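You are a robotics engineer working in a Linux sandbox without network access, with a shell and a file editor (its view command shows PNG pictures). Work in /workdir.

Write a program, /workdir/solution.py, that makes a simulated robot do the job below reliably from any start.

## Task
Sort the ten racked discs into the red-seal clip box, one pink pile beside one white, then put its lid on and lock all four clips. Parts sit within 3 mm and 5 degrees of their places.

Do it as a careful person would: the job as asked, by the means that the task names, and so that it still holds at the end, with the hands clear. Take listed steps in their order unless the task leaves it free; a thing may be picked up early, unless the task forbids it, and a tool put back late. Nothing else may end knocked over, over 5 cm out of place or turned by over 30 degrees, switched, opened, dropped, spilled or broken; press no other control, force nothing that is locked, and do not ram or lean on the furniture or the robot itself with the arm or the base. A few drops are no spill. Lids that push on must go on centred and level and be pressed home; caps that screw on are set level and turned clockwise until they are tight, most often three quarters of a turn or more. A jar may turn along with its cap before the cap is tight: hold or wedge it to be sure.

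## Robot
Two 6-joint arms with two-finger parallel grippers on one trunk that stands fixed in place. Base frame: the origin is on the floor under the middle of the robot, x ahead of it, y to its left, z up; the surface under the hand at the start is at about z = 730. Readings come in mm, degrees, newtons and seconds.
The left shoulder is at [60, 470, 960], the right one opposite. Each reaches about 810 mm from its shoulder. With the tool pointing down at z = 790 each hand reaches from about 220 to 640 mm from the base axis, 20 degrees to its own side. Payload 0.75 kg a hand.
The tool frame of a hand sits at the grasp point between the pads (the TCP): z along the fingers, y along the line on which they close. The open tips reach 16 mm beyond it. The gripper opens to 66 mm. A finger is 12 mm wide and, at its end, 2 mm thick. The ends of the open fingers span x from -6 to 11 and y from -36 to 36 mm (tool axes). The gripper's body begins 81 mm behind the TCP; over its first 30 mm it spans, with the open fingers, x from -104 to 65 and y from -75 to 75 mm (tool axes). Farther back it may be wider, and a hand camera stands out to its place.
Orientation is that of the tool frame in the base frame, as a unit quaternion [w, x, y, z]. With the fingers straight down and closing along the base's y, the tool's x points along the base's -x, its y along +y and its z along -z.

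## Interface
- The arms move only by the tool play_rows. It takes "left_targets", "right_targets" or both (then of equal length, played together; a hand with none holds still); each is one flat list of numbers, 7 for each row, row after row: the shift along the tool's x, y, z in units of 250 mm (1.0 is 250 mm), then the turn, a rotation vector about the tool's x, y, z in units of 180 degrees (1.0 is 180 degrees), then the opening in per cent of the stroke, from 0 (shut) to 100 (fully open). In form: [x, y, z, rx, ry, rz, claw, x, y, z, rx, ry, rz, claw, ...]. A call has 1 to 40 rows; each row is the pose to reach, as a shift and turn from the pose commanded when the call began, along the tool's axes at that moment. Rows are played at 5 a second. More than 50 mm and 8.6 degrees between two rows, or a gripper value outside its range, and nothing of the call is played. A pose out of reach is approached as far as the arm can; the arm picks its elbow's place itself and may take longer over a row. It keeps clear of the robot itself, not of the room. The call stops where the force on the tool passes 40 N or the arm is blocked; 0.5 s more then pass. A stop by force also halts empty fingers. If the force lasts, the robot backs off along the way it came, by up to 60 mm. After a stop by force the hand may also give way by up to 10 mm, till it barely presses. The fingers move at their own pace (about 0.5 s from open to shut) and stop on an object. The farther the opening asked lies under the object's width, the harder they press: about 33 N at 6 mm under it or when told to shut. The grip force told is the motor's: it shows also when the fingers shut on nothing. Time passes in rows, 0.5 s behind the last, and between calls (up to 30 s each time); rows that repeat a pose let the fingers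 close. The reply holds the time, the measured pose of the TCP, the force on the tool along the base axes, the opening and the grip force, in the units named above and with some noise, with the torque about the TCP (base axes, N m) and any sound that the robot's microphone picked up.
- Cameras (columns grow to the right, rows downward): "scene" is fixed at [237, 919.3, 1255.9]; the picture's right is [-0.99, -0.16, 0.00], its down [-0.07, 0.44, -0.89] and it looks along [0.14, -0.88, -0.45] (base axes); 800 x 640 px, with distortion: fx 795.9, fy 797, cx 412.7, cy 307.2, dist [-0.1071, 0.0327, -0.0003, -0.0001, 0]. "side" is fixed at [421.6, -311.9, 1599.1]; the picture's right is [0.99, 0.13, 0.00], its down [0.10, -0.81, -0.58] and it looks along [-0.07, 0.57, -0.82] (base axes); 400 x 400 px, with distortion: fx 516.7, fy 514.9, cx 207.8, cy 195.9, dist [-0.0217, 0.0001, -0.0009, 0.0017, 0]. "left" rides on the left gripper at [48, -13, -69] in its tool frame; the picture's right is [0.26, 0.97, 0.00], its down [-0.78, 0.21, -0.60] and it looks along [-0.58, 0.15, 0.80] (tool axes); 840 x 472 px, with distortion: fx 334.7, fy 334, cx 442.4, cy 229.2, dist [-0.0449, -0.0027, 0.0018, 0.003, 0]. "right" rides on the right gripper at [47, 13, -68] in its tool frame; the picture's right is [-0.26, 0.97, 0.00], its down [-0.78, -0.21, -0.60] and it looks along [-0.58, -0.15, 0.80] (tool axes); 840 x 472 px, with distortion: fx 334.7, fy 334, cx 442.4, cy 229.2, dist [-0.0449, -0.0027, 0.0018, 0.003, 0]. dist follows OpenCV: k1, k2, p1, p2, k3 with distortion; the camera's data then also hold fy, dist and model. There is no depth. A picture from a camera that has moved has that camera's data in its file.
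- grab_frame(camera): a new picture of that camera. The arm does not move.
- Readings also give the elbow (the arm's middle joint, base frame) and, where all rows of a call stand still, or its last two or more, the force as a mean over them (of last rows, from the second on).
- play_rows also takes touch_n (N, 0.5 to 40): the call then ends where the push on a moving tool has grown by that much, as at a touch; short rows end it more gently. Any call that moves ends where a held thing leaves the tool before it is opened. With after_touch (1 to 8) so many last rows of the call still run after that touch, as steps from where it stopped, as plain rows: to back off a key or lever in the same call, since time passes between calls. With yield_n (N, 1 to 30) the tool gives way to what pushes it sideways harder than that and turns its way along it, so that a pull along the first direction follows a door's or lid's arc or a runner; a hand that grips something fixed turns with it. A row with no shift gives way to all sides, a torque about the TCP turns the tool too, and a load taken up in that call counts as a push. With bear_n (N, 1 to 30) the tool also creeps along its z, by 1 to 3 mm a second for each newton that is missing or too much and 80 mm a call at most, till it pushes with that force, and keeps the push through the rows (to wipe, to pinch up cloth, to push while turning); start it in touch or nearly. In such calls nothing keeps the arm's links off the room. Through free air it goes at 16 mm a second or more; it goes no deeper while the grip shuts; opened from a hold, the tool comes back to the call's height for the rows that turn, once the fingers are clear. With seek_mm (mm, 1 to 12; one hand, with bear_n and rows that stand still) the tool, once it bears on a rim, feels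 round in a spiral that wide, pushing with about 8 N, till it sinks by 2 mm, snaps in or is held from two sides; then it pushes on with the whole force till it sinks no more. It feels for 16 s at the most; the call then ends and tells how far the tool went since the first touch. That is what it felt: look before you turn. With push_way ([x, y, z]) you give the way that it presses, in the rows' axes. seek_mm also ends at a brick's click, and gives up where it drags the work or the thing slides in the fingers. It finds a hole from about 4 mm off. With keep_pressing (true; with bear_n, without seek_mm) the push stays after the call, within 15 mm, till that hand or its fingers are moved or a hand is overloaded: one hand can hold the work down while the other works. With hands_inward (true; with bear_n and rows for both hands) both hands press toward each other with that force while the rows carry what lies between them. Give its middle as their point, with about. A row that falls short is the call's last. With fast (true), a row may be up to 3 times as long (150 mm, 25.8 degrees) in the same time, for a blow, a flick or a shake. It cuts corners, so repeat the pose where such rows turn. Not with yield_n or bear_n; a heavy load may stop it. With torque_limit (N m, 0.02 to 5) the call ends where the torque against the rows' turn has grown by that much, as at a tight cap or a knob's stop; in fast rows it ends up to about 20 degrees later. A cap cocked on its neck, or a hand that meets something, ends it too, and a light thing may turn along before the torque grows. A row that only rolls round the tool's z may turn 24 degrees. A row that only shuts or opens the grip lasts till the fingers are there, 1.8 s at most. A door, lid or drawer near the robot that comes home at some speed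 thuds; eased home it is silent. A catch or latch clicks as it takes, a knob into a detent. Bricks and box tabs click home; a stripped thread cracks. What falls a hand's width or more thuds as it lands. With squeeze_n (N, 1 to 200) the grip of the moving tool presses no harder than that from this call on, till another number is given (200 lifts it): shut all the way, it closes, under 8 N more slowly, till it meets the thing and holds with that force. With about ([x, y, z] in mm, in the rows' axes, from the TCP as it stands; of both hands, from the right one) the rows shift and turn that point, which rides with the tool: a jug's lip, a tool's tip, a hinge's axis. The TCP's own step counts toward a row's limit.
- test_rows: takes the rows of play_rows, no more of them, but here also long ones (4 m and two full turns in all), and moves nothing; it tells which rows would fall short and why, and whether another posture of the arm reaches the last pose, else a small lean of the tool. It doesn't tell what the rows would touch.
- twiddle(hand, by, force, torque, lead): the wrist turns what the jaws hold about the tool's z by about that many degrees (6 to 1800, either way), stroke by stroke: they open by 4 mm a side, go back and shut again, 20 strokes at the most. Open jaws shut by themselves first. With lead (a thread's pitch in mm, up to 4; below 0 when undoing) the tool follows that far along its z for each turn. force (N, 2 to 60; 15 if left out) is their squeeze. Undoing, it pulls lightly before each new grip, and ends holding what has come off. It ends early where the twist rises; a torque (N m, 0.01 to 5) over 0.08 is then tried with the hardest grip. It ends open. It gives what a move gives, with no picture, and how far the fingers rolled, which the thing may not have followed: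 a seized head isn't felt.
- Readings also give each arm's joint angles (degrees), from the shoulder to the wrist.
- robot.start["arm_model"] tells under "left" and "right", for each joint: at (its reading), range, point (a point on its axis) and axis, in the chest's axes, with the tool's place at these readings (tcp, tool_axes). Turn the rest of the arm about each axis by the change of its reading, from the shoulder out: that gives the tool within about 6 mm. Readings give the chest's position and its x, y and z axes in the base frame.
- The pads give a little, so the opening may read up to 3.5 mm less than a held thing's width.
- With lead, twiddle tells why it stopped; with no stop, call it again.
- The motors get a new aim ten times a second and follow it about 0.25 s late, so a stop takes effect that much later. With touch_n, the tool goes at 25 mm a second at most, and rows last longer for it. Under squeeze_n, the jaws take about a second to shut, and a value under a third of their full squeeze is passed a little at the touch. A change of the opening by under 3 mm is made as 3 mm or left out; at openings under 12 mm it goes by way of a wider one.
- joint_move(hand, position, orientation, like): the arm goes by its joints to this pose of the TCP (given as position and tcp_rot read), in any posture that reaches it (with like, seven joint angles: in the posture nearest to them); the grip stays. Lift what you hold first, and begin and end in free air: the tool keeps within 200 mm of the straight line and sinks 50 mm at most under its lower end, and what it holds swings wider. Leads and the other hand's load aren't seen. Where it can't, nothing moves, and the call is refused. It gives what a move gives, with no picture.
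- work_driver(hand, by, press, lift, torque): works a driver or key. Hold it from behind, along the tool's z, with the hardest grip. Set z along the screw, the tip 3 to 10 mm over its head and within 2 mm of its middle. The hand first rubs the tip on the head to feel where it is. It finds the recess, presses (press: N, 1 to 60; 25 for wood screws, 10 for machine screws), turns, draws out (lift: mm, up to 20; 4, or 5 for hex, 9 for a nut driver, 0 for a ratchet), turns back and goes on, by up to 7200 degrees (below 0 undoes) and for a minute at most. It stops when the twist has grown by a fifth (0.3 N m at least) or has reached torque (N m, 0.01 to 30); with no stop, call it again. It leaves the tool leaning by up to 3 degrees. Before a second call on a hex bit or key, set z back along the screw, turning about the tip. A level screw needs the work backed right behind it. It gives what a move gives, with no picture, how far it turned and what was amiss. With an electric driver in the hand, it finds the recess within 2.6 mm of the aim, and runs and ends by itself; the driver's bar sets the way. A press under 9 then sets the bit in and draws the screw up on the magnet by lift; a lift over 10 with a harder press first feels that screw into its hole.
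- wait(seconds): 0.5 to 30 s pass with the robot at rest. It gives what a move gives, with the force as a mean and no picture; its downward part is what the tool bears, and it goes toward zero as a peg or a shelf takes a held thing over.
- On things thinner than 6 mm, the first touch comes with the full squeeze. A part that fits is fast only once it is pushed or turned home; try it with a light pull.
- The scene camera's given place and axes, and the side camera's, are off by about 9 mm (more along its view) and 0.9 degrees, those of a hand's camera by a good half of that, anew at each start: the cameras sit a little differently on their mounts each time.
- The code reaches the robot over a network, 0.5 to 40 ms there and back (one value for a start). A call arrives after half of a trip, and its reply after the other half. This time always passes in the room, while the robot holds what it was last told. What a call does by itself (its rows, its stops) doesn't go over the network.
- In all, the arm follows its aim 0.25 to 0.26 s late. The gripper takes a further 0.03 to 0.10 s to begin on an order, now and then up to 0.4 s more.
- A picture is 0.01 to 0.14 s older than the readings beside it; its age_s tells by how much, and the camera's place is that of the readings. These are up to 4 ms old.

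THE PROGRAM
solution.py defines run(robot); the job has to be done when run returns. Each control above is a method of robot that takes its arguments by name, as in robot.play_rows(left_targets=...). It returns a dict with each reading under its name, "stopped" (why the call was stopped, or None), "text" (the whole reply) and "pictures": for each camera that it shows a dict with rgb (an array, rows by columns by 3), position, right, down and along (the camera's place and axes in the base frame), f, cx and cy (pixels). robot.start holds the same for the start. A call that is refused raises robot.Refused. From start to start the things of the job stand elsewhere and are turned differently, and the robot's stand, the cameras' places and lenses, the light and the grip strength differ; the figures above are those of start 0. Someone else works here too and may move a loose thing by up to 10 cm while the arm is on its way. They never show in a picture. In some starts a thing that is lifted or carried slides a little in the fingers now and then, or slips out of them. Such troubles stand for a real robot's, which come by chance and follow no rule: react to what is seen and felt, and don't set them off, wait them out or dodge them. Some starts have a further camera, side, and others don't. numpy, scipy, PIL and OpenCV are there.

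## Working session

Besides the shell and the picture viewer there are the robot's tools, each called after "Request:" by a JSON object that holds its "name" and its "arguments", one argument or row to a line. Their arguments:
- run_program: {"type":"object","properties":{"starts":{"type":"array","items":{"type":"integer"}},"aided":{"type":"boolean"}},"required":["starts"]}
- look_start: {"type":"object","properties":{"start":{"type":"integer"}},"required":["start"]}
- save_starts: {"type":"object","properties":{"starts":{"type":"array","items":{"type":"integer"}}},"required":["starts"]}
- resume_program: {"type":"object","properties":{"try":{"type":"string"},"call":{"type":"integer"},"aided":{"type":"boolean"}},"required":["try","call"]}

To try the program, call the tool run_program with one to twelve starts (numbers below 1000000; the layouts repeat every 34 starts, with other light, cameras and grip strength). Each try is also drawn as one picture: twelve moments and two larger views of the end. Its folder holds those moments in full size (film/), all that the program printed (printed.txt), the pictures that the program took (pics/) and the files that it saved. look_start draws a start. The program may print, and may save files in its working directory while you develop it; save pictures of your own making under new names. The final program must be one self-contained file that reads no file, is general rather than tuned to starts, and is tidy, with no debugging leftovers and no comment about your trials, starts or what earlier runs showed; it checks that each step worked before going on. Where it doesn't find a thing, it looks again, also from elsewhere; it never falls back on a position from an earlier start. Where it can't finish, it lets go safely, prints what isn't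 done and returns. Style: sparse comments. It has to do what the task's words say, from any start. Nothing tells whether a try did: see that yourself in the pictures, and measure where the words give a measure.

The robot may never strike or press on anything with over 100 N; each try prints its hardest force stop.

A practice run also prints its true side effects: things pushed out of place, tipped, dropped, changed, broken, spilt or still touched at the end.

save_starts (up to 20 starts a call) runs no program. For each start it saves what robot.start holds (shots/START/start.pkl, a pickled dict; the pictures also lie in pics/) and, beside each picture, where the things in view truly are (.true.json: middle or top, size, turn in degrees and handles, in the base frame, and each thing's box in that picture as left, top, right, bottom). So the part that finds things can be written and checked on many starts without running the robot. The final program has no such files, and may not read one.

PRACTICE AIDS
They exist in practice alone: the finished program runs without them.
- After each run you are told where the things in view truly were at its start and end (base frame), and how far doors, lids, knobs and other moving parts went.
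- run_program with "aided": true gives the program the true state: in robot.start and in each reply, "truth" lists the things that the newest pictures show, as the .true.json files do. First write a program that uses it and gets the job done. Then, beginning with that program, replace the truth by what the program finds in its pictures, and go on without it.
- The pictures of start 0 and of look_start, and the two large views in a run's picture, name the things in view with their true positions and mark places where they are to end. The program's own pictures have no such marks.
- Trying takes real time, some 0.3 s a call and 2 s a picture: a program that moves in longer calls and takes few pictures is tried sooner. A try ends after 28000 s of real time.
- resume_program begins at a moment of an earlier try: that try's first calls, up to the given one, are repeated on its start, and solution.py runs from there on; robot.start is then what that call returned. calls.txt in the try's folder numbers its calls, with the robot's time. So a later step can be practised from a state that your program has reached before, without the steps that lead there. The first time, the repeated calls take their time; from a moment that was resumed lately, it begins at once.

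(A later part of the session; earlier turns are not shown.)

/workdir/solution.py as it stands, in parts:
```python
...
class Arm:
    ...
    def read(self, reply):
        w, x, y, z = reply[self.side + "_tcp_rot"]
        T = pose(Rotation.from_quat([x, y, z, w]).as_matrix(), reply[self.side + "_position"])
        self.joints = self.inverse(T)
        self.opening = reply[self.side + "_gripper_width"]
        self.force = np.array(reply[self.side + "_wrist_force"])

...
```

```bash
cd /workdir; cat dev/src/*.py > solution.py; python3 -c "import ast;ast.parse(open('solution.py').read());print('ok')"; cat dev/src/60_job.py
```

```text
ok


# ------------------------------------------------------------------- grips

BITE = 18.0
PICKING, LOOSE, LOWERING, PINCHING = 20.0, 9.0, 28.0, 26.0
FLAP_ARC = ((12, -12), (9.5, -14), (7, -15.5), (5, -16.5), (3, -17.5), (1, -18))
LEANING = np.array([2.2, 1.2, 0.8, 2.0, 0.01, 1.5])
CLIP_TRIES = 4
SURVEY = (("left", 430, 230), ("left", 440, 60), ("left", 360, 20), ("left", 360, 200),
          ("right", 430, -70), ("right", 400, 50))
SLIDES = sorted(grid((-37, -30, -22, -12, -5, 0, 5, 12, 22, 30, 37), (-18, 0, 18), (0,)), key=norm)[1:]
PICKS = list(itertools.product((0, 180), range(-70, 71, 10)))
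CORNERS = grid((-1, 1), (-1, 1))
PILE_END = {"pink": 0, "white": 180}
PILE_SIDES = (("pink", 1), ("white", -1), ("white", 1), ("pink", -1))


def disc_grip(D, flip, lean):
    return D @ spin(0, 0, flip) @ spin(0, lean, 0) @ up(DISC_R - BITE) @ DOWN @ shift(*-TIP)


def leaning(pile, way, tilt):
    """The frame at the top of a disc that stands on the pile's edge, by the end wall if way is 0.

    Its z runs down the disc, and its y out of the upper face.
    """
    return pile @ spin(0, 0, way) @ shift(DISC_R - 0.8, 0, 0) @ spin(0, -tilt, 0) @ up(2 * DISC_R) @ spin(0, 0, -90) @ DOWN


def disc_release(pile, height, way, tilt, flip):
    return leaning(pile @ shift(-1.5 - 0.15 * height, 0, height), way, tilt) @ up(DISC_R - 2.5) @ spin(0, 0, flip)


def blade(colour, side, lean, flip, out, height):
    """The pose, in the box's frame, of a disc that stands on edge beside a pile."""
    foot = spin(0, 0, PILE_END[colour]) @ shift(PILE_X - 2, side * (DISC_R + DISC_T / 2 + 0.9 + out), BOX_FLOOR - 0.5 + height)
    return foot @ spin(4 * side, 0, 0) @ up(DISC_R) @ spin(0, lean, 0) @ spin(0, 0, flip) @ DOWN


def letting_down(pile, slope, way, tilt, flip, opening=LOWERING, bite=8):
    """The tool's pose at which the disc's top rests on the lower finger at this slope."""
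    top = pose(leaning(pile, way, tilt)[:3, :3], leaning(pile, way, 90 - slope)[:3, 3])
    return top @ shift(0, opening / 2 + 1, bite) @ spin(0, 0, flip) @ shift(*-TIP)


def lid_grip(end, side, flip, lean):
    """A pinch across a corner of the lid's ridge, in the lid's frame, with the outer finger the lower."""
    corner = level(72.8 * end, 45.3 * side, 4.8 * abs(np.sin(np.radians(lean))) - 2.0, np.degrees(np.arctan2(side, end)))
    return corner @ spin(0, 7, 0) @ spin(0, 0, flip) @ DOWN @ spin(0, lean, 0) @ shift(*-TIP)


def perched(corner):
    """The lid just over the box and a little short of its seat, so that this corner falls outside the flange."""
    return shift(*2 * corner, 6) @ spin(-0.8 * corner[1], 0.6 * corner[0], 0)


def shoving(corner, flip, roll, lean, depth):
    """The pose, in the lid's frame, at which the shut fingers have pushed a corner inward by this depth."""
    touch = level(*corner * (LID - 4.3), -2.5, np.degrees(np.arctan2(corner[1], corner[0])))
    return touch @ shift(4.5 - depth, 0, 0) @ spin(0, roll, 0) @ spin(0, 0, flip) @ DOWN @ spin(0, lean, 0) @ shift(*-TIP)


def straddle(k, outer, inner, along, flip, lean):
    """The tool's pose in the lid's frame, and its opening, with one tip on the lid and one on flap k.

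    The tips' places are measured outward from the flap's hinge.
    """
    out, down = outer[0] - inner, -2 - outer[1]
    middle = shift(HINGE[k % 2] + inner + out / 2, along, -2 - down / 2)
    roll = spin(0, np.degrees(np.arctan2(down, out)), 0) @ up(4.8 * abs(np.sin(np.radians(lean))))
    tool = spin(0, 0, flip) @ DOWN @ spin(0, lean, 0) @ shift(*-TIP)
    return spin(0, 0, 90 * k) @ middle @ roll @ tool, np.hypot(out, down)


# --------------------------------------------------------------------- job

class Job(Body):
    """The job as a series of steps, each chosen from the state that the last one left."""

    def __init__(self, robot):
        super().__init__(robot)
        self.uncalibrated = list(self.arms.values())
        self.counts = {"pink": 0, "white": 0}
        self.astray = []
        self.rough, self.passes = list(PILE_SIDES), 0
        self.open_clips = {0, 1, 2, 3}
        self.tries = [0] * 4
        self.lid_laid = self.lid_on = self.inspected = False
        self.last = self.arms["left"]

    def next_step(self):
        world = self.world
        if self.uncalibrated:
            return self.calibrate
        if self.lost:
            return self.survey
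        if isinstance(world.disc.parent, Arm):
            return self.square_pile if self.rough and self.passes < 12 and not world.racked else self.lay_disc
        if world.racked:
            return self.next_disc
        if isinstance(world.lid.parent, Arm):
            return self.lay_lid
        if not self.lid_on:
            return self.seat_lid if self.lid_laid or self.snaps else self.pick_lid
        if any(self.tries[k] < CLIP_TRIES for k in self.open_clips):
            return self.lock_clip
        return None if self.inspected else self.inspect

    def progress(self):
        return sum(self.counts.values()) + self.lid_on - len(self.open_clips)

    def work(self):
        best, idle, troubles = self.progress(), 0, 0
        while self.next_step() and idle < 24 and troubles < 9:
            try:
                self.next_step()()
            except Trouble as trouble:
                print("Trying again:", trouble)
                troubles += 1
                self.withdraw()
            idle += 1
            if self.progress() > best:
                best, idle, troubles = self.progress(), 0, 0
            for arm in self.arms.values():
                arm.whim = 3.0 * troubles
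        self.finish()

    def finish(self):
        for arm in sorted(self.arms.values(), key=lambda arm: not self.held(arm)):
            for step in (self.set_down, self.park):
                with contextlib.suppress(Trouble):
                    step(arm)
        missing = 2 * len(SLOTS) - sum(self.counts.values())
        if missing:
            print(f"Not done: {missing} of the discs are not on their piles.")
        for colour in self.astray:
            print(f"Perhaps not done: the {colour} pile was not seen lying in its place.")
        if not self.lid_on:
            print("Not done: the lid is not on the box.")
        if self.open_clips:
            print(f"Not done: {len(self.open_clips)} of the clips are not locked.")

    def set_down(self, arm):
        """Lowers what the hand still holds to a free spot on the table and lets it go."""
        held, options = self.held(arm), []
        if not held:
            return
        for x, y, yaw, flip in grid(range(260, 561, 60), range(-300, 481, 60), range(0, 360, 90), (0, 180)):
            spot = level(x, y, TABLE, yaw)
            T = (spot @ up(10) if held.kind == "lid" else disc_release(spot, 2, 0, 40, flip)) @ inv(held.local)
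            options.append((0, [T, up(70) @ T], T))
        best = choose(arm, self.room(arm), options, PINCHING, need=1, ample=2)
        if not best:
            raise Trouble("there is no free spot on the table")
        self.travel(arm, up(70) @ best[1])
        self.straight(arm, best[1], step=6)
        self.grip(arm, PINCHING)
        self.world.place(held, held.pose)
        self.rise(arm, 70)

    def withdraw(self):
        world = self.world
        for arm in self.arms.values():
            if arm.pose[2, 3] < 950:
                with contextlib.suppress(Trouble):
                    self.rise(arm, 50, step=10)
        if isinstance(world.disc.parent, Arm):
            world.doubt(world.box, 6 * RESTING)
            self.rough = list(PILE_SIDES)
        else:
            world.drop_disc()

    # Finding things

    def calibrate(self):
        """Finds how a hand's camera sits, from its own fingers against the wall."""
        arm = self.uncalibrated[0]
        best = 0, arm.given_mount
        for y, tilt, roll in ((300, 35, 0), (200, 45, 30), (380, 25, -30)):
            self.go(arm, shift(380, y * np.sign(arm.shoulder[1]), 1050) @ DOWN @ spin(0, -tilt, 0) @ spin(0, 0, roll))
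            shots = []
            for opening in (22, 44, 66):
                self.grip(arm, opening, 4)
                shots.append((View(arm.side, self.robot.grab_frame(camera=arm.side)["pictures"][arm.side]), arm.opening))
            mount, share = fit_mount(shots, arm.given_mount)
            best = max(best, (share, mount), key=lambda fit: fit[0])
            if share > 0.92:
                break
        self.world.place(self.world.cameras[arm.side], best[1], parent=arm)
        self.uncalibrated.remove(arm)

    def look(self, arm):
        """Takes a picture, and seeks what is no longer in its place. Returns the things seen."""
        world, view = self.world, self.picture(arm.side)
        held = self.held(arm)
        if held:
            world.doubt(held, 0.03 * SLIDING[held.kind])
        seen = world.update(view)
        if held is world.lid and held not in seen and world.follow_slide(view, held):
            seen.append(held)
        if held is world.disc and world.box in seen:
            self.watch_disc()
        for thing in (world.lid, *world.racks, world.box):
            if thing.parent is None and thing.tracked:
                if thing not in seen and self.seek(view, thing):
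                    seen.append(thing)
                thing.misses = 0 if thing in seen else thing.misses + (thing.visible >= 40)
        world.read_colours(view, seen)
        self.view = view
        return seen

    def watch_disc(self):
        """The hand sees its disc edge on, so it takes the scene camera to show a slide in the fingers."""
        world, T = self.world, self.world.disc.pose
        if abs(unit(world.cameras["scene"].pose[:3, 3] - T[:3, 3]) @ T[:3, 1]) > 0.25:
            view = self.picture("scene")
            if len(world.update(view, world.loose)) >= 2:
                world.follow_slide(view, world.disc)

    def seek(self, view, thing):
        """Looks for a thing near its last place and, in a survey, all over the table."""
        world = self.world
        if thing.local is None:
            return (thing is world.lid or world.lid.local is not None) and world.find(view, thing)
        if self.lost and thing is world.lid and not self.lid_on and world.block_pose is not None:
            found = world.find(view, thing, heights=TABLE + np.array([LID_ON_TABLE, LID_ON_BLOCK, LID_ON_BOX]))
            if found and thing.height > TABLE + BOX[2]:
                self.cover_box(thing.pose)
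            return found
        if (thing.visible >= 50 or self.lost) and world.find(view, thing, thing.pose):
            return True
        return self.lost and thing.misses >= 2 and world.find(view, thing)

    def viewpoint(self, arm, target, distance, R, opening, tried=()):
        """A free pose, turned about as by R, from which the hand's camera looks down on the target."""
        world, options = self.world, []
        aside = -0.6 * np.sign(world.lid.local[1, 3]) if world.lid.parent is arm else 0
        for tilt, yaw in itertools.product(grid(*[(-30, -15, 0, 15, 30)] * 2, (0,)), range(0, 360, 30)):
            T = sighting(turn(tilt) @ turn(yaw * Z) @ R, world.cameras[arm.side].local, target, distance, aside)
            slant = np.degrees(np.arccos(np.clip(-T[2, 2], -1, 1)))
            cost = norm(tilt) / 10 + min(yaw, 360 - yaw) / 10 + max(slant - 15, 0) / 4
            options.append((cost + 15 * sum(gap(T, old)[1] < 45 for old in tried), [T], T))
        best = choose(arm, self.room(arm), options, max(arm.opening, opening or 0), need=8, ample=20)

    def survey(self):
        """Looks over the whole table with both hands."""
        world, seen = self.world, set()
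        wanted = {world.box, world.lid, *(disc.rack for disc in world.racked)}
        for distance, yaw in ((420, 0), (360, 30), (450, -30)):
            for side, x, y in SURVEY:
                arm = self.arms[side]
                opening = None if self.held(arm) else STROKE
                T = self.viewpoint(arm, (x, y, TABLE), distance, turn(yaw * Z) @ DOWN[:3, :3], opening)
                if T is not None:
                    self.travel(arm, T, opening)
                    now = self.look(arm)
                    seen.update(now)
                    if world.block_pose is None and world.lid in now:
                        world.find_wall(self.view)
            if all(thing in seen and thing.misses < 2 for thing in wanted if thing.parent is None and thing.tracked):
                break
        else:
            raise Trouble("not everything was found on the table")
        self.lost = False
        if world.block_pose is None:
            world.block_pose = world.lid.pose @ up(-LID_ON_BLOCK)
            if not world.wall_score:
                world.place(world.wall, shift(world.lid.pose[0, 3] + 75, 0, TABLE))

    def sight(self, arm, thing, R, opening=None):
        """Looks at a thing from above with the tool turned about as by R; if need be, from other places."""
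        tried = []
        for distance in (220, 290, 360, 260):
            target = thing.pose[:3, 3] + (BOX[2] if thing is self.world.box else 0) * Z
            T = self.viewpoint(arm, target, distance, R, opening, tried)
            if T is not None:
                tried.append(T)
                self.travel(arm, T, opening)
                seen = self.look(arm)
                if thing in seen and thing.count >= 35:
                    return seen
        self.lost = True
        raise Trouble(f"the {thing.kind} is not where it was")

    def arrive(self, arm, goal, thing, opening=None, sign=None):
        """Travels to goal(), over a thing, and makes sure that the thing, or a sign of it, is still there."""
        aimed = goal()
        self.travel(arm, aimed, opening)
        if (sign or thing) not in self.look(arm):
            self.sight(arm, thing, aimed[:3, :3])
            if gap(aimed, goal())[0] < 15:
                self.travel(arm, goal())
                self.look(arm)
        if gap(aimed, goal())[0] >= 15:
            raise Trouble(f"the {thing.kind} has moved")

    def approach(self, arm, goal, heights, wanted=()):
        """Comes down to goal(0) in stages, and corrects the aim from a picture at each."""
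        for height in heights:
            self.straight(arm, goal(height), step=10)
            self.nudge(arm, goal(height), within=1.2, tries=2)
            aimed, seen = goal(height), self.look(arm)
            count, visible = (sum(thing.count for thing in wanted), sum(thing.visible for thing in wanted))
            if not set(wanted) & set(seen) and count < 0.8 * visible:
                raise Trouble(f"the {wanted[0].kind} was lost from sight")
            if gap(aimed, goal(height))[0] > 8:
                raise Trouble("the aim has shifted")
        self.nudge(arm, goal(heights[-1]))

    # Making room

    def best_arm(self, room, options, opening, thing):
        """The arm that is best placed for one of the options, and that option's plan."""
< truncated lines 317-531 >
...rld, options = self.world, []
        for plan in itertools.product(range(-30, 31, 10), (0, 180)):
            poses = [world.box.pose @ blade(*side, *plan, *place) @ inv(world.disc.local)
                     for place in ((out, 70), (out, 2), (0, 0))]
            options.append((abs(plan[0]) / 5, poses, plan))
        return choose(arm, Room(world), options, 2, need=1.5, ample=4)

    def square_pile(self):
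        """With the last disc as a blade, pushes back in line whatever juts out from one side of a pile."""
        world, arm = self.world, self.world.disc.parent
        self.passes += 1
        if len(self.rough) == len(PILE_SIDES):
            self.check_piles(arm, arm.pose[:3, :3])
        sides = [side for side in self.rough if self.plan_blade(arm, side)]
        if not sides:
            self.rough = [side for side in self.rough if any(self.plan_blade(other, side) for other in self.arms.values())]
            return self.hand_over(arm) if self.rough else None
        colour, sign = side = sides[0]
        self.rough.remove(side)
        if not self.counts[colour]:
            return
        juts = sign * (spin(0, 0, PILE_END[colour]) @ world.piles[colour].local)[1, 3]
        out, best = next((out, best) for out in (np.clip(3 + juts, 4, 7.5), 4) if (best := self.plan_blade(arm, side, out)))

        def goal(height=70, out=out):
            return world.box.pose @ blade(*side, *best[1], out, height) @ inv(world.disc.local)

        self.arrive(arm, goal, world.box)
        self.approach(arm, goal, (20, 2.5), [world.box, *world.piles.values()])
        self.straight(arm, goal(0.5, 1.5), step=2, rest=2)
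        self.nudge(arm, goal(0, 0), within=0.4, tries=2)
        self.straight(arm, goal(3.5, 4), step=3, rest=0)
        self.straight(arm, goal(70, 4), step=14)
        for pile in world.piles.values():
            world.doubt(pile, (1, 0, 1, 0, 0, 0))

    def check_piles(self, arm, R, opening=None):
        """Looks into the box, from several sides if need be, and notes the piles that are not in their places."""
        world = self.world
        self.astray = [colour for colour, count in self.counts.items() if count]
        for yaw in (0, 50, -50):
            self.sight(arm, world.box, turn(yaw * Z) @ R, opening)
            self.astray = [c for c in self.astray if world.piles[c].count < 10 or world.piles[c].share < 0.35]
            if not self.astray:
                return
            for colour in self.astray:
                world.doubt(world.piles[colour], (1, 0, 5, 0, 0, 0))

    def steer_disc(self, arm, pile):
        """Rolls a disc that leans on the finger along the end wall, till it is over the middle of its pile."""
        world = self.world
        pile = inv(world.box.pose) @ pile
        for _ in range(3):
            if arm.stretched or world.disc not in self.look(arm):
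                return
            frame = world.box.pose @ pile
            disc, finger = ((inv(frame) @ T)[1, 3] for T in (world.disc.pose, arm.pose @ shift(*TIP)))
            move = np.clip(-2 * disc, 2 * (disc - finger - 6), 2 * (disc - finger + 6))
            if abs(disc) < 0.7 or move * disc > -0.5:
                return
            self.straight(arm, shift(*move * frame[:3, 1]) @ arm.pose, step=2, rest=2)
            world.place(world.disc, shift(*move / 2 * pile[:3, 1]) @ world.disc.local, 0.6 * LEANING, world.box)

    # Lid

    def lid_seat(self, half_turn):
        return self.world.box.pose @ spin(0, 0, half_turn) @ up(LID_ON_BOX)

    def lid_heights(self):
        """How far each of the lid's corners lies above its seat."""
        return apply(self.world.lid.pose, np.c_[CORNERS * (LID - 5), np.zeros(4)])[:, 2] - TABLE - LID_ON_BOX

    def plan_seating(self, arm, room, held):
        corner, options = np.sign(apply(inv(held), TIP)[:2]), []
        for half_turn in (0, 180):
            T = self.lid_seat(half_turn) @ perched(corner) @ inv(held)
            options.append((0, [T, up(45) @ T], (half_turn, corner)))
        return choose(arm, room, options, PINCHING)

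    def plan_lid(self, arm):
        world, options = self.world, []
        rooms = Room(world, [world.lid, world.box]), Room(world, [world.lid])
        for plan in itertools.product((1, -1), (1, -1), (90, -90), range(-30, 31, 10)):
            grip = lid_grip(*plan)
            cost = abs(plan[3]) / 3 + 8 * (inv(grip)[1, 3] * arm.given_mount[1, 3] > 0)
            G = world.lid.pose @ grip
            pick = choose(arm, rooms[int(world.lid.height < TABLE + BOX[2])], [(cost, [G, up(50) @ G], 0)], PINCHING)
            lay = pick and self.plan_seating(arm, rooms[0], inv(grip))
            if lay:
                options.append((pick[0] + lay[0], arm, plan))
        return options

    def pick_lid(self):
        world = self.world
        options = [option for arm in self.arms.values() for option in self.plan_lid(arm)]
        if not options:
            raise Trouble("no arm reaches both the lid and the box")
        _, arm, plan = min(options, key=lambda option: option[0])
        self.last = arm

        def goal(height=50):
            return up(height) @ world.lid.pose @ lid_grip(*plan)

        self.arrive(arm, goal, world.lid, PINCHING)
        self.approach(arm, goal, (24, 9), [world.lid])
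        for height in (5, 2, 0):
            self.nudge(arm, goal(height), within=0.3, tries=1)
        self.send(arm, [arm.command] * 6, [23, 20, 17, 0, 0, 0])
        if self.snaps or not 8 < arm.opening < 20:
            self.grip(arm, PINCHING)
            raise Trouble("the lid has snapped on" if self.snaps else "the fingers missed the lid's ridge")
        if world.lid.height == TABLE + LID_ON_BLOCK:
            world.block_pose = world.lid.pose @ up(-LID_ON_BLOCK)
        self.lid_slides(arm)
        world.box.tracked = True
        self.rise(arm, 15, step=4, rest=0)
        self.rise(arm, 40, step=10, rest=2)
        self.look(arm)

    def lid_slides(self, arm):
        """The lid is in the fingers, and may have turned about the pinch."""
        world = self.world
        local = inv(arm.pose) @ world.lid.pose
        world.place(world.lid, local, (0.3,) * 6, arm)
        A = adjoint(shift(*-TIP) @ local)
        world.cover[world.block[world.lid], world.block[world.lid]] += A @ np.diag(np.square((1.5, 0.8, 0.6, 4, 4, 3))) @ A.T

    def lay_lid(self):
        world = self.world
        arm = world.lid.parent
        best = self.plan_seating(arm, Room(world, [world.box]), world.lid.local)
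        if not best:
            raise Trouble("the box is out of the arm's reach")
        half_turn, corner = best[1]

        def goal(height):
            return up(height) @ self.lid_seat(half_turn) @ perched(corner) @ inv(world.lid.local)

        before = world.box.pose
        for yaw in (0, 40, -40, 80):
            seen = self.sight(arm, world.box, turn(yaw * Z) @ goal(0)[:3, :3])
            if world.lid in seen and world.lid.share > 0.85:
                break
            world.doubt(world.lid, 0.5 * SLIDING["lid"])
        if gap(before, world.box.pose)[0] > 10:
            raise Trouble("the box has moved")
        self.travel(arm, goal(40))
        self.look(arm)
        world.update(self.picture("scene"), world.loose)
        self.approach(arm, goal, (12,))
        with contextlib.suppress(Trouble):
            for height in (4, 0):
                self.nudge(arm, goal(height), within=0.4, tries=1)
        self.grip(arm, PINCHING - 2)
        self.cover_box(self.lid_seat(half_turn) @ shift(*2 * corner, 1))
        self.rise(arm, 40, step=8)

    def cover_box(self, T):
        """Notes that the lid lies on the box at about this pose, and hides it."""
        world = self.world
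        self.lid_laid = True
        world.place(world.lid, T, (3, 3, 3, 2, 2, 2))
        world.doubt(world.box, 4 * RESTING)
        world.lid.height = TABLE + LID_ON_BOX
        for thing in (world.box, *world.piles.values()):
            thing.tracked = False

    def seat_lid(self):
        """Shoves the lid on till it lies low and level, and presses it till it snaps home."""
        world = self.world
        shoves = np.zeros(4)
        for attempt in range(6):
            for yaw in (0, 60):
                self.sight(self.last, world.lid, turn(yaw * Z) @ self.last.pose[:3, :3], STROKE)
            misfit = abs(self.lid_heights()).max()
            if self.snaps or misfit > 14 or attempt == 5:
                break
            try:
                if attempt % 2 and misfit < 2.4:
                    self.press_on(world.lid, 0 * Z)
                else:
                    self.shove_lid(shoves)
            except Trouble as trouble:
                print("Trying again:", trouble)
                self.withdraw()
            world.doubt(world.lid, (3, 3, 2, 1, 1, 2))
        self.lid_laid = self.lid_on = misfit < (7 if self.snaps else 1)
        if not self.lid_on:
            self.snaps = 0
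            raise Trouble("the lid is not seated")
        self.cover_box(world.lid.pose)
        world.place(world.lid, self.lid_level(), RESTING)
        world.place(world.box, up(-LID_ON_BOX), parent=world.lid)

    def lid_level(self):
        T = self.world.lid.pose
        return level(*T[:2, 3], TABLE + LID_ON_BOX, heading(T))

    def shove_lid(self, shoves):
        """A lid that rests on the flange hangs beside it at its lowest corner; pushed from there, it drops all round."""
        world, heights, options = self.world, self.lid_heights(), []
        for i, *plan in itertools.product(np.argsort(heights)[:2], (90, -90), (0, 15, 30), range(-30, 31, 15)):
            first, last = (self.lid_level() @ shoving(CORNERS[i], *plan, depth) for depth in (-4, 6))
            cost = 15 * (heights[i] - heights.min()) + 25 * shoves[i] + abs(plan[1] - 15) / 8 + abs(plan[2]) / 8
            options.append((cost, [up(45) @ first, first, last], (i, plan)))
        arm, (i, plan) = self.best_arm(Room(world, [world.lid, world.box]), options, 0, world.lid)
        shoves[i] += 1

        def goal(height=45, depth=-4):
            return up(height) @ self.lid_level() @ shoving(CORNERS[i], *plan, depth)

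        self.arrive(arm, goal, world.lid, 0)
        self.approach(arm, goal, (14,), [world.lid])
        self.straight(arm, goal(0), step=5)
        self.straight(arm, goal(0, 6), step=2, rest=2)
        self.straight(arm, goal(3, 1), step=5, rest=0)
        self.rise(arm, 45, step=12)
        world.lid.local = world.lid.local @ shift(*-3 * CORNERS[i], 0)

    # Clips

    def plan_clips(self):
        """Ways to lock the open clips, as (cost, arm, clip, plan). Only a first try may come close to the robot's base."""
        world, choices = self.world, []
        L, (roomy, tight) = world.lid.pose, (Room(world, [world.lid, world.box], pressing=p) for p in (True, False))
        for arm, k in itertools.product(self.arms.values(), (k for k in self.open_clips if self.tries[k] < CLIP_TRIES)):
            spread, options = FLAP_HALF[k % 2] - 22, []
            for plan in itertools.product((-48, -38), (0, -spread, spread), (90, -90), range(-40, 41, 10)):
                first, last = (straddle(k, outer, *plan)[0] for outer in (FLAP_ARC[0], FLAP_ARC[-1]))
                cost = (48 + plan[0]) / 10 + abs(plan[1]) / 8 + abs(plan[3]) / 5
                options.append((cost, [L @ last @ up(-45), L @ last, L @ first, up(45) @ L @ first], plan))
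            for cost, room in ((20 * self.tries[k], roomy), (20, tight))[:1 if self.tries[k] else 2]:
                if best := choose(arm, room, options, (50, 50, 62, 62)):
                    choices.append((best[0] + cost + 4 * (arm is not self.last), arm, k, best[1]))
                    break
        return choices

    def squeeze_flap(self, arm, k, plan):
        """One finger holds the lid down while the other folds the flap and squeezes it till it clicks.

        The tips come on and off the lid briskly: while they merely graze it, the box may jump under the piles.
        """
        L, clicks = self.world.lid.pose, self.clicks
        outward = (L @ spin(0, 0, 90 * k))[:3, 0]

        def stage(outer, inner, press, height=0):
            grip, width = straddle(k, outer, inner, *plan[1:])
            return arm.bearing(up(height) @ L @ grip, -press * (Z + (12 - outer[0]) / 90 * outward)), width

        stages = [stage(FLAP_ARC[0], plan[0], press, height) for press, height in ((0, 16), (0, 7), (14, 0), (18, 0))]
        commands, widths = zip(*stages, *(stage(outer, plan[0], 20) for outer in FLAP_ARC[1:]))
        with contextlib.suppress(Trouble):
            self.push(arm, commands + commands[-1:] * 2, [*widths, *widths[-1] - np.array([3, 6])])
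            for depth, press in ((20, 22), (21.5, 24), (22.5, 25)):
                if self.clicks == clicks:
                    inner = 2 - np.sqrt(max(arm.opening, 32) ** 2 - (depth - 2) ** 2)
                    command = stage((2, -depth), inner, press)[0]
                    self.push(arm, [(arm.command + command) / 2] + [command] * 2, [arm.opening - 6.5] * 3)
        with contextlib.suppress(Trouble):
            self.push(arm, [arm.command], [max(arm.opening - 1.2, arm.asked)])

    def lock_clip(self):
        world, choices = self.world, self.plan_clips()
        if not choices:
            return self.press_on(world.lid, self.least_move(world.lid, self.plan_clips))
        _, arm, k, plan = min(choices, key=lambda choice: choice[0])
        self.last = arm
        grip, width = straddle(k, FLAP_ARC[0], *plan)

        def goal(height=45):
            return up(height) @ world.lid.pose @ grip

        self.arrive(arm, goal, world.lid, width)
        self.approach(arm, goal, (24,), [world.lid])
        self.tries[k] += 1
        self.inspected = False
        world.doubt(world.lid, 4 * RESTING)
        clicks = self.clicks
        self.squeeze_flap(arm, k, plan)
        try:
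            self.lift_off(arm, [arm.pose @ up(-back) for back in (10, 25, 45)])
        finally:
            if self.clicks > clicks:
                self.open_clips.remove(k)
        self.look(arm)
        if k in self.open_clips:
            raise Trouble("a clip did not click")

    def inspect(self):
        """Looks down on the box to see that no flap has sprung open again."""
        world, arm, hazes = self.world, self.last, {k: [] for k in range(4)}
        for yaw in (0, 60, -60, 120, -120):
            self.sight(arm, world.lid, turn(yaw * Z) @ DOWN[:3, :3], STROKE)
            for k, seen in hazes.items():
                haze = flap_haze(self.view, world.lid.pose, k, world.wall.pose)
                seen += [] if haze is None else [haze]
            if min(map(len, hazes.values())) >= 2:
                break
        for k, seen in hazes.items():
            if sum(haze > 0.18 for haze in seen) >= max(2, len(seen) / 2):
                self.open_clips.add(k)
                self.tries[k] = max(self.tries[k], CLIP_TRIES - 2)
        self.inspected = True


def run(robot):
    Job(robot).work()
```

```bash
cd /workdir; sed -n 310,535p dev/src/60_job.py
```

```text
        self.nudge(arm, goal(heights[-1]))

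    # Making room

    def best_arm(self, room, options, opening, thing):
        """The arm that is best placed for one of the options, and that option's plan."""
        choices = [(best[0] + 4 * (arm is not self.last), arm, best[1])
                   for arm in self.arms.values() if (best := choose(arm, room, options, opening))]
        if not choices:
            raise Trouble(f"no arm reaches the {thing.kind}")
        _, self.last, plan = min(choices, key=lambda choice: choice[0])
        return self.last, plan

    def least_move(self, thing, reachable):
        """A short move of a thing over the table after which reachable() holds."""
        start = thing.local
        for needed in SLIDES:
            move = needed + 4 * unit(needed)
            thing.local = shift(*move) @ start
            allowed = (thing is self.world.lid or norm(thing.slid + move) < 45) and not crowded(self.world, thing)
            thing.local = shift(*needed) @ start
            helps = allowed and reachable()
            thing.local = start
            if helps:
                return move
        raise Trouble(f"no arm reaches far enough at the {thing.kind}")

    def check_move(self, arm, thing, move):
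        """Sees how far a thing has gone that the hand was to move."""
        start = thing.pose
        self.world.place(thing, shift(*move) @ start, 6 * RESTING)
        self.sight(arm, thing, arm.pose[:3, :3])
        thing.slid += thing.pose[:3, 3] - start[:3, 3]

    def drag(self, arm, disc, plan):
        """Draws a rack along by one of its discs, to where the others are within reach."""
        world, rack = self.world, disc.rack
        move = self.least_move(rack, lambda: self.plan_pick(arm, Room(world), disc, [plan]) and self.within_reach(rack))
        self.reach_disc(arm, disc, plan)
        with contextlib.suppress(Trouble):
            self.grip(arm, 0, 4)
            self.straight(arm, shift(*move + Z) @ arm.pose, step=3, rest=2)
        self.grip(arm, PICKING)
        world.drop_disc()
        self.rise(arm, 55, step=9)
        self.check_move(arm, rack, move)

    def press_on(self, thing, move):
        """Presses both fingertips on top of a thing, and slides it over the table by this move."""
        world = self.world
        spots = [(0, 0, -2)] if thing is world.lid else [(0, y, RACK[2]) for y in (-18, 18, -54, 54)]
        grips = [level(*spot, yaw) @ DOWN @ shift(*-TIP) for spot in spots for yaw in range(0, 360, 30)]
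        options = [(0, [thing.pose @ G, shift(*move) @ thing.pose @ G, up(45) @ thing.pose @ G], G) for G in grips]
        room = Room(world, [world.lid, world.box] if thing is world.lid else [thing])
        arm, grip = self.best_arm(room, options, 40, thing)
        self.arrive(arm, lambda: up(45) @ thing.pose @ grip, thing, 40)
        self.straight(arm, up(24) @ thing.pose @ grip, step=8)
        stages = [(height * Z, 0 * Z) for height in (16, 7)] + [(0 * Z, -14 * Z)]
        stages += [(share * move, -14 * Z + 5.5 * unit(move)) for share in np.linspace(0, 1, 3 + int(norm(move) / 5))]
        commands = [arm.bearing(shift(*way) @ thing.pose @ grip, force) for way, force in stages]
        self.push(arm, commands, [40] * len(commands))
        self.lift_off(arm, [up(height) @ arm.pose for height in (10, 25, 50)])
        self.check_move(arm, thing, move)

    # Discs

    def pile_frame(self, colour):
        """The frame on top of a pile, with x toward its end of the box."""
        return spin(0, 0, PILE_END[colour]) @ shift(PILE_X, 0, BOX_FLOOR + DISC_PITCH * self.counts[colour])

    def plan_pick(self, arm, room, disc, plans=PICKS):
        options, seated, drawn = [], disc.drawn(0), up(45) @ disc.drawn(30)
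        for plan in plans:
            G = disc_grip(seated, *plan)
            options.append((abs(plan[1]) / 15 + max(abs(plan[1]) - 40, 0) / 6, [G, up(75) @ G, disc_grip(drawn, *plan)], plan))
        return choose(arm, room, options, PICKING, need=3)

    def plan_lay(self, arm, colour, held):
        pile, options = self.world.box.pose @ self.pile_frame(colour), []
        for plan in itertools.product((0, -15, 15, -30, 30), range(0, 41, 8), (0, 180)):
            poses = [disc_release(pile, h, *plan) @ inv(held) for h in (75, 0)]
            poses += [letting_down(pile, slope, *plan) for slope in (63 - plan[1], 16)]
            options.append((abs(plan[0]) / 3 + abs(plan[1] - 26) / 6, poses, plan))
        return choose(arm, Room(self.world), options, (2, 6, LOWERING, LOWERING), need=2, ample=7)

    def plan_discs(self):
        """The best way to each racked disc that is within reach, as (cost, arm, disc, plan), the easiest first."""
        world, choices, room = self.world, [], Room(self.world)
        lays = {(arm, colour): self.plan_lay(arm, colour, shift(*TIP + (DISC_R - BITE) * Z))
                for arm in self.arms.values() for colour in self.counts}
        for disc in world.racked:
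            ways = []
            for arm in self.arms.values():
                pick, lay = self.plan_pick(arm, room, disc), lays[arm, disc.colour]
                if pick:
                    ways.append((pick[0] + (lay[0] if lay else 30) + 4 * (arm is not self.last), arm, disc, pick[1]))
            choices += sorted(ways, key=lambda way: way[0])[:1]
        return sorted(choices, key=lambda choice: choice[0])

    def within_reach(self, rack):
        room = Room(self.world)
        return all(any(self.plan_pick(arm, room, disc) for arm in self.arms.values())
                   for disc in self.world.racked if disc.rack is rack)

    def take_disc(self, arm):
        self.grip(arm, 0, 4)
        centre = (inv(arm.pose) @ self.world.disc.pose)[:3, 3] * (1, 0, 1)
        self.world.place(self.world.disc, shift(*centre), (1.5, 0.4, 1.0, 0.6, 0.01, 0.6), arm)

    def reach_disc(self, arm, disc, plan):
        """Brings the open fingers to either side of a racked disc."""
        world = self.world
        self.last, world.current = arm, disc
        world.place(world.disc, disc.seat, (1.5, 1, 0.5, 1.5, 0.01, 0.8), disc.rack)

        def goal(height=75):
            tip = apply(disc_grip(world.disc.pose, *plan), TIP) + height * Z
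            return pose(disc_grip(disc.drawn(0), *plan)[:3, :3], tip) @ shift(*-TIP)

        self.arrive(arm, goal, disc.rack, PICKING, world.disc)
        self.approach(arm, goal, (28, 0), [world.disc, disc.rack])

    def next_disc(self):
        """Picks a disc. While a rack has some out of reach, its easiest stays in, to draw the rack along by."""
        world, choices, spares = self.world, self.plan_discs(), []
        for rack in world.racks:
            ways = [way for way in choices if way[2].rack is rack]
            if len(ways) < sum(disc.rack is rack for disc in world.racked):
                spares += ways[:1]
        if free := [way for way in choices if way not in spares]:
            # Piles that grow together keep each other at their ends of the box.
            return self.pick_disc(*min(free, key=lambda way: way[0] + 18 * self.counts[way[2].colour])[1:])
        if spares:
            return self.drag(*spares[0][1:])
        rack = world.racked[0].rack
        return self.press_on(rack, self.least_move(rack, lambda: self.within_reach(rack)))

    def pick_disc(self, arm, disc, plan):
        world = self.world
        self.reach_disc(arm, disc, plan)
        self.take_disc(arm)
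        world.racked.remove(disc)
        hold = inv(disc.drawn(0)) @ arm.pose
        self.straight(arm, *[disc.drawn(height) @ hold for height in (5, 10, 15, 21, 30)], step=10, rest=0)
        self.rise(arm, 45, step=20, rest=2)
        if world.disc not in self.look(arm) and arm.opening < 0.1:
            world.racked.append(disc)
            world.drop_disc()
            raise Trouble("the fingers came up empty")

    def hand_over(self, giver):
        """Passes the disc to the other hand, in the air between the two."""
        world, choices = self.world, []
        taker = next(arm for arm in self.arms.values() if arm is not giver)
        sign, room = np.sign(giver.shoulder[1]), Room(world)
        held = shift(*world.disc.local[:3, 3])
        for y, yaw in itertools.product((-40, 0, 40), (-15, 0, 15)):
            centre = level(360, y, 930, 90 + yaw)
            gives = [(0, [T], T) for T in (centre @ spin(0, 60 * sign, 0) @ spin(0, 0, flip) @ DOWN @ inv(held)
                                           for flip in (0, 180))]
            takes = [(0, [G, G @ up(-70)], G) for G in (disc_grip(centre, 0, -60 * sign),
                                                        disc_grip(centre, 180, 60 * sign))]
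            give, take = choose(giver, room, gives, 26), choose(taker, room, takes, 30)
            if give and take:
                choices.append((give[0] + take[0], give[1], take[1]))
        if not choices:
            raise Trouble("the hands cannot meet")
        _, give, take = min(choices, key=lambda choice: choice[0])
        grip = inv(give @ world.disc.local) @ take
        self.travel(giver, give)
        self.look(giver)

        def goal(back):
            return world.disc.pose @ grip @ up(-back)

        self.go(taker, goal(70), 30)
        self.look(taker)
        self.approach(taker, goal, (30, 0), [world.disc])
        self.take_disc(taker)
        self.grip(giver, 26)
        self.straight(giver, giver.pose @ up(-60), step=12)
        self.look(taker)

    def lay_disc(self):
        world = self.world
        arm, colour = world.disc.parent, world.current.colour
        best = self.plan_lay(arm, colour, world.disc.local)
        if not best:
            return self.hand_over(arm)

        def goal(height=75):
            return disc_release(world.box.pose @ self.pile_frame(colour), height, *best[1]) @ inv(world.disc.local)

        self.arrive(arm, goal, world.box)
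        if world.current.colour != colour:
            return
        self.approach(arm, goal, (20, 0), [world.box, *world.piles.values()])
        R, (way, tilt, flip) = arm.pose[:3, :3], best[1]
        pile = world.box.pose @ self.pile_frame(colour)
        aside = shift(np.clip(TIP[0] - world.disc.local[0, 3], -4, 4), 0, 0)
        rise = DISC_PITCH * (max(self.counts.values()) - self.counts[colour])
        slopes = np.linspace(74 - tilt, np.degrees(np.arcsin((13 + rise) / (2 * DISC_R))), 6)
        top = self.pile_frame(colour) @ up(DISC_T / 2) @ spin(90, 0, 0)
        self.grip(arm, LOOSE, 2)
        self.counts[colour] += 1
        world.place(world.disc, inv(world.box.pose) @ leaning(pile, way, 90 - slopes[-1]) @ up(DISC_R), LEANING, world.box)
        with contextlib.suppress(Trouble):
            # The fingers open wide only once they are away from the end wall.
            self.straight(arm, letting_down(pile, slopes[0], way, tilt, flip, LOOSE, 14) @ aside, step=6, rest=0)
            self.straight(arm, *[letting_down(pile, slope, way, tilt, flip) @ aside for slope in slopes[1:]],
                          step=6, opening=LOWERING)
            self.steer_disc(arm, pile @ spin(0, 0, way))
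        world.drop_disc()
        world.place(world.piles[colour], top, (3, 0.2, 3, 0.2, 0.01, 0.2), world.box)
        back = arm.pose @ up(-14)
        self.straight(arm, back, step=5, rest=0)
        self.straight(arm, lifted(arm, back, 60, 0.15 * arm.stretched), step=20)
        self.check_piles(arm, R, STROKE)

    def plan_blade(self, arm, side, out=4):
        world, options = self.world, []
        for plan in itertools.product(range(-30, 31, 10), (0, 180)):
            poses = [world.box.pose @ blade(*side, *plan, *place) @ inv(world.disc.local)
                     for place in ((out, 70), (out, 2), (0, 0))]
            options.append((abs(plan[0]) / 5, poses, plan))
        return choose(arm, Room(world), options, 2, need=1.5, ample=4)
```

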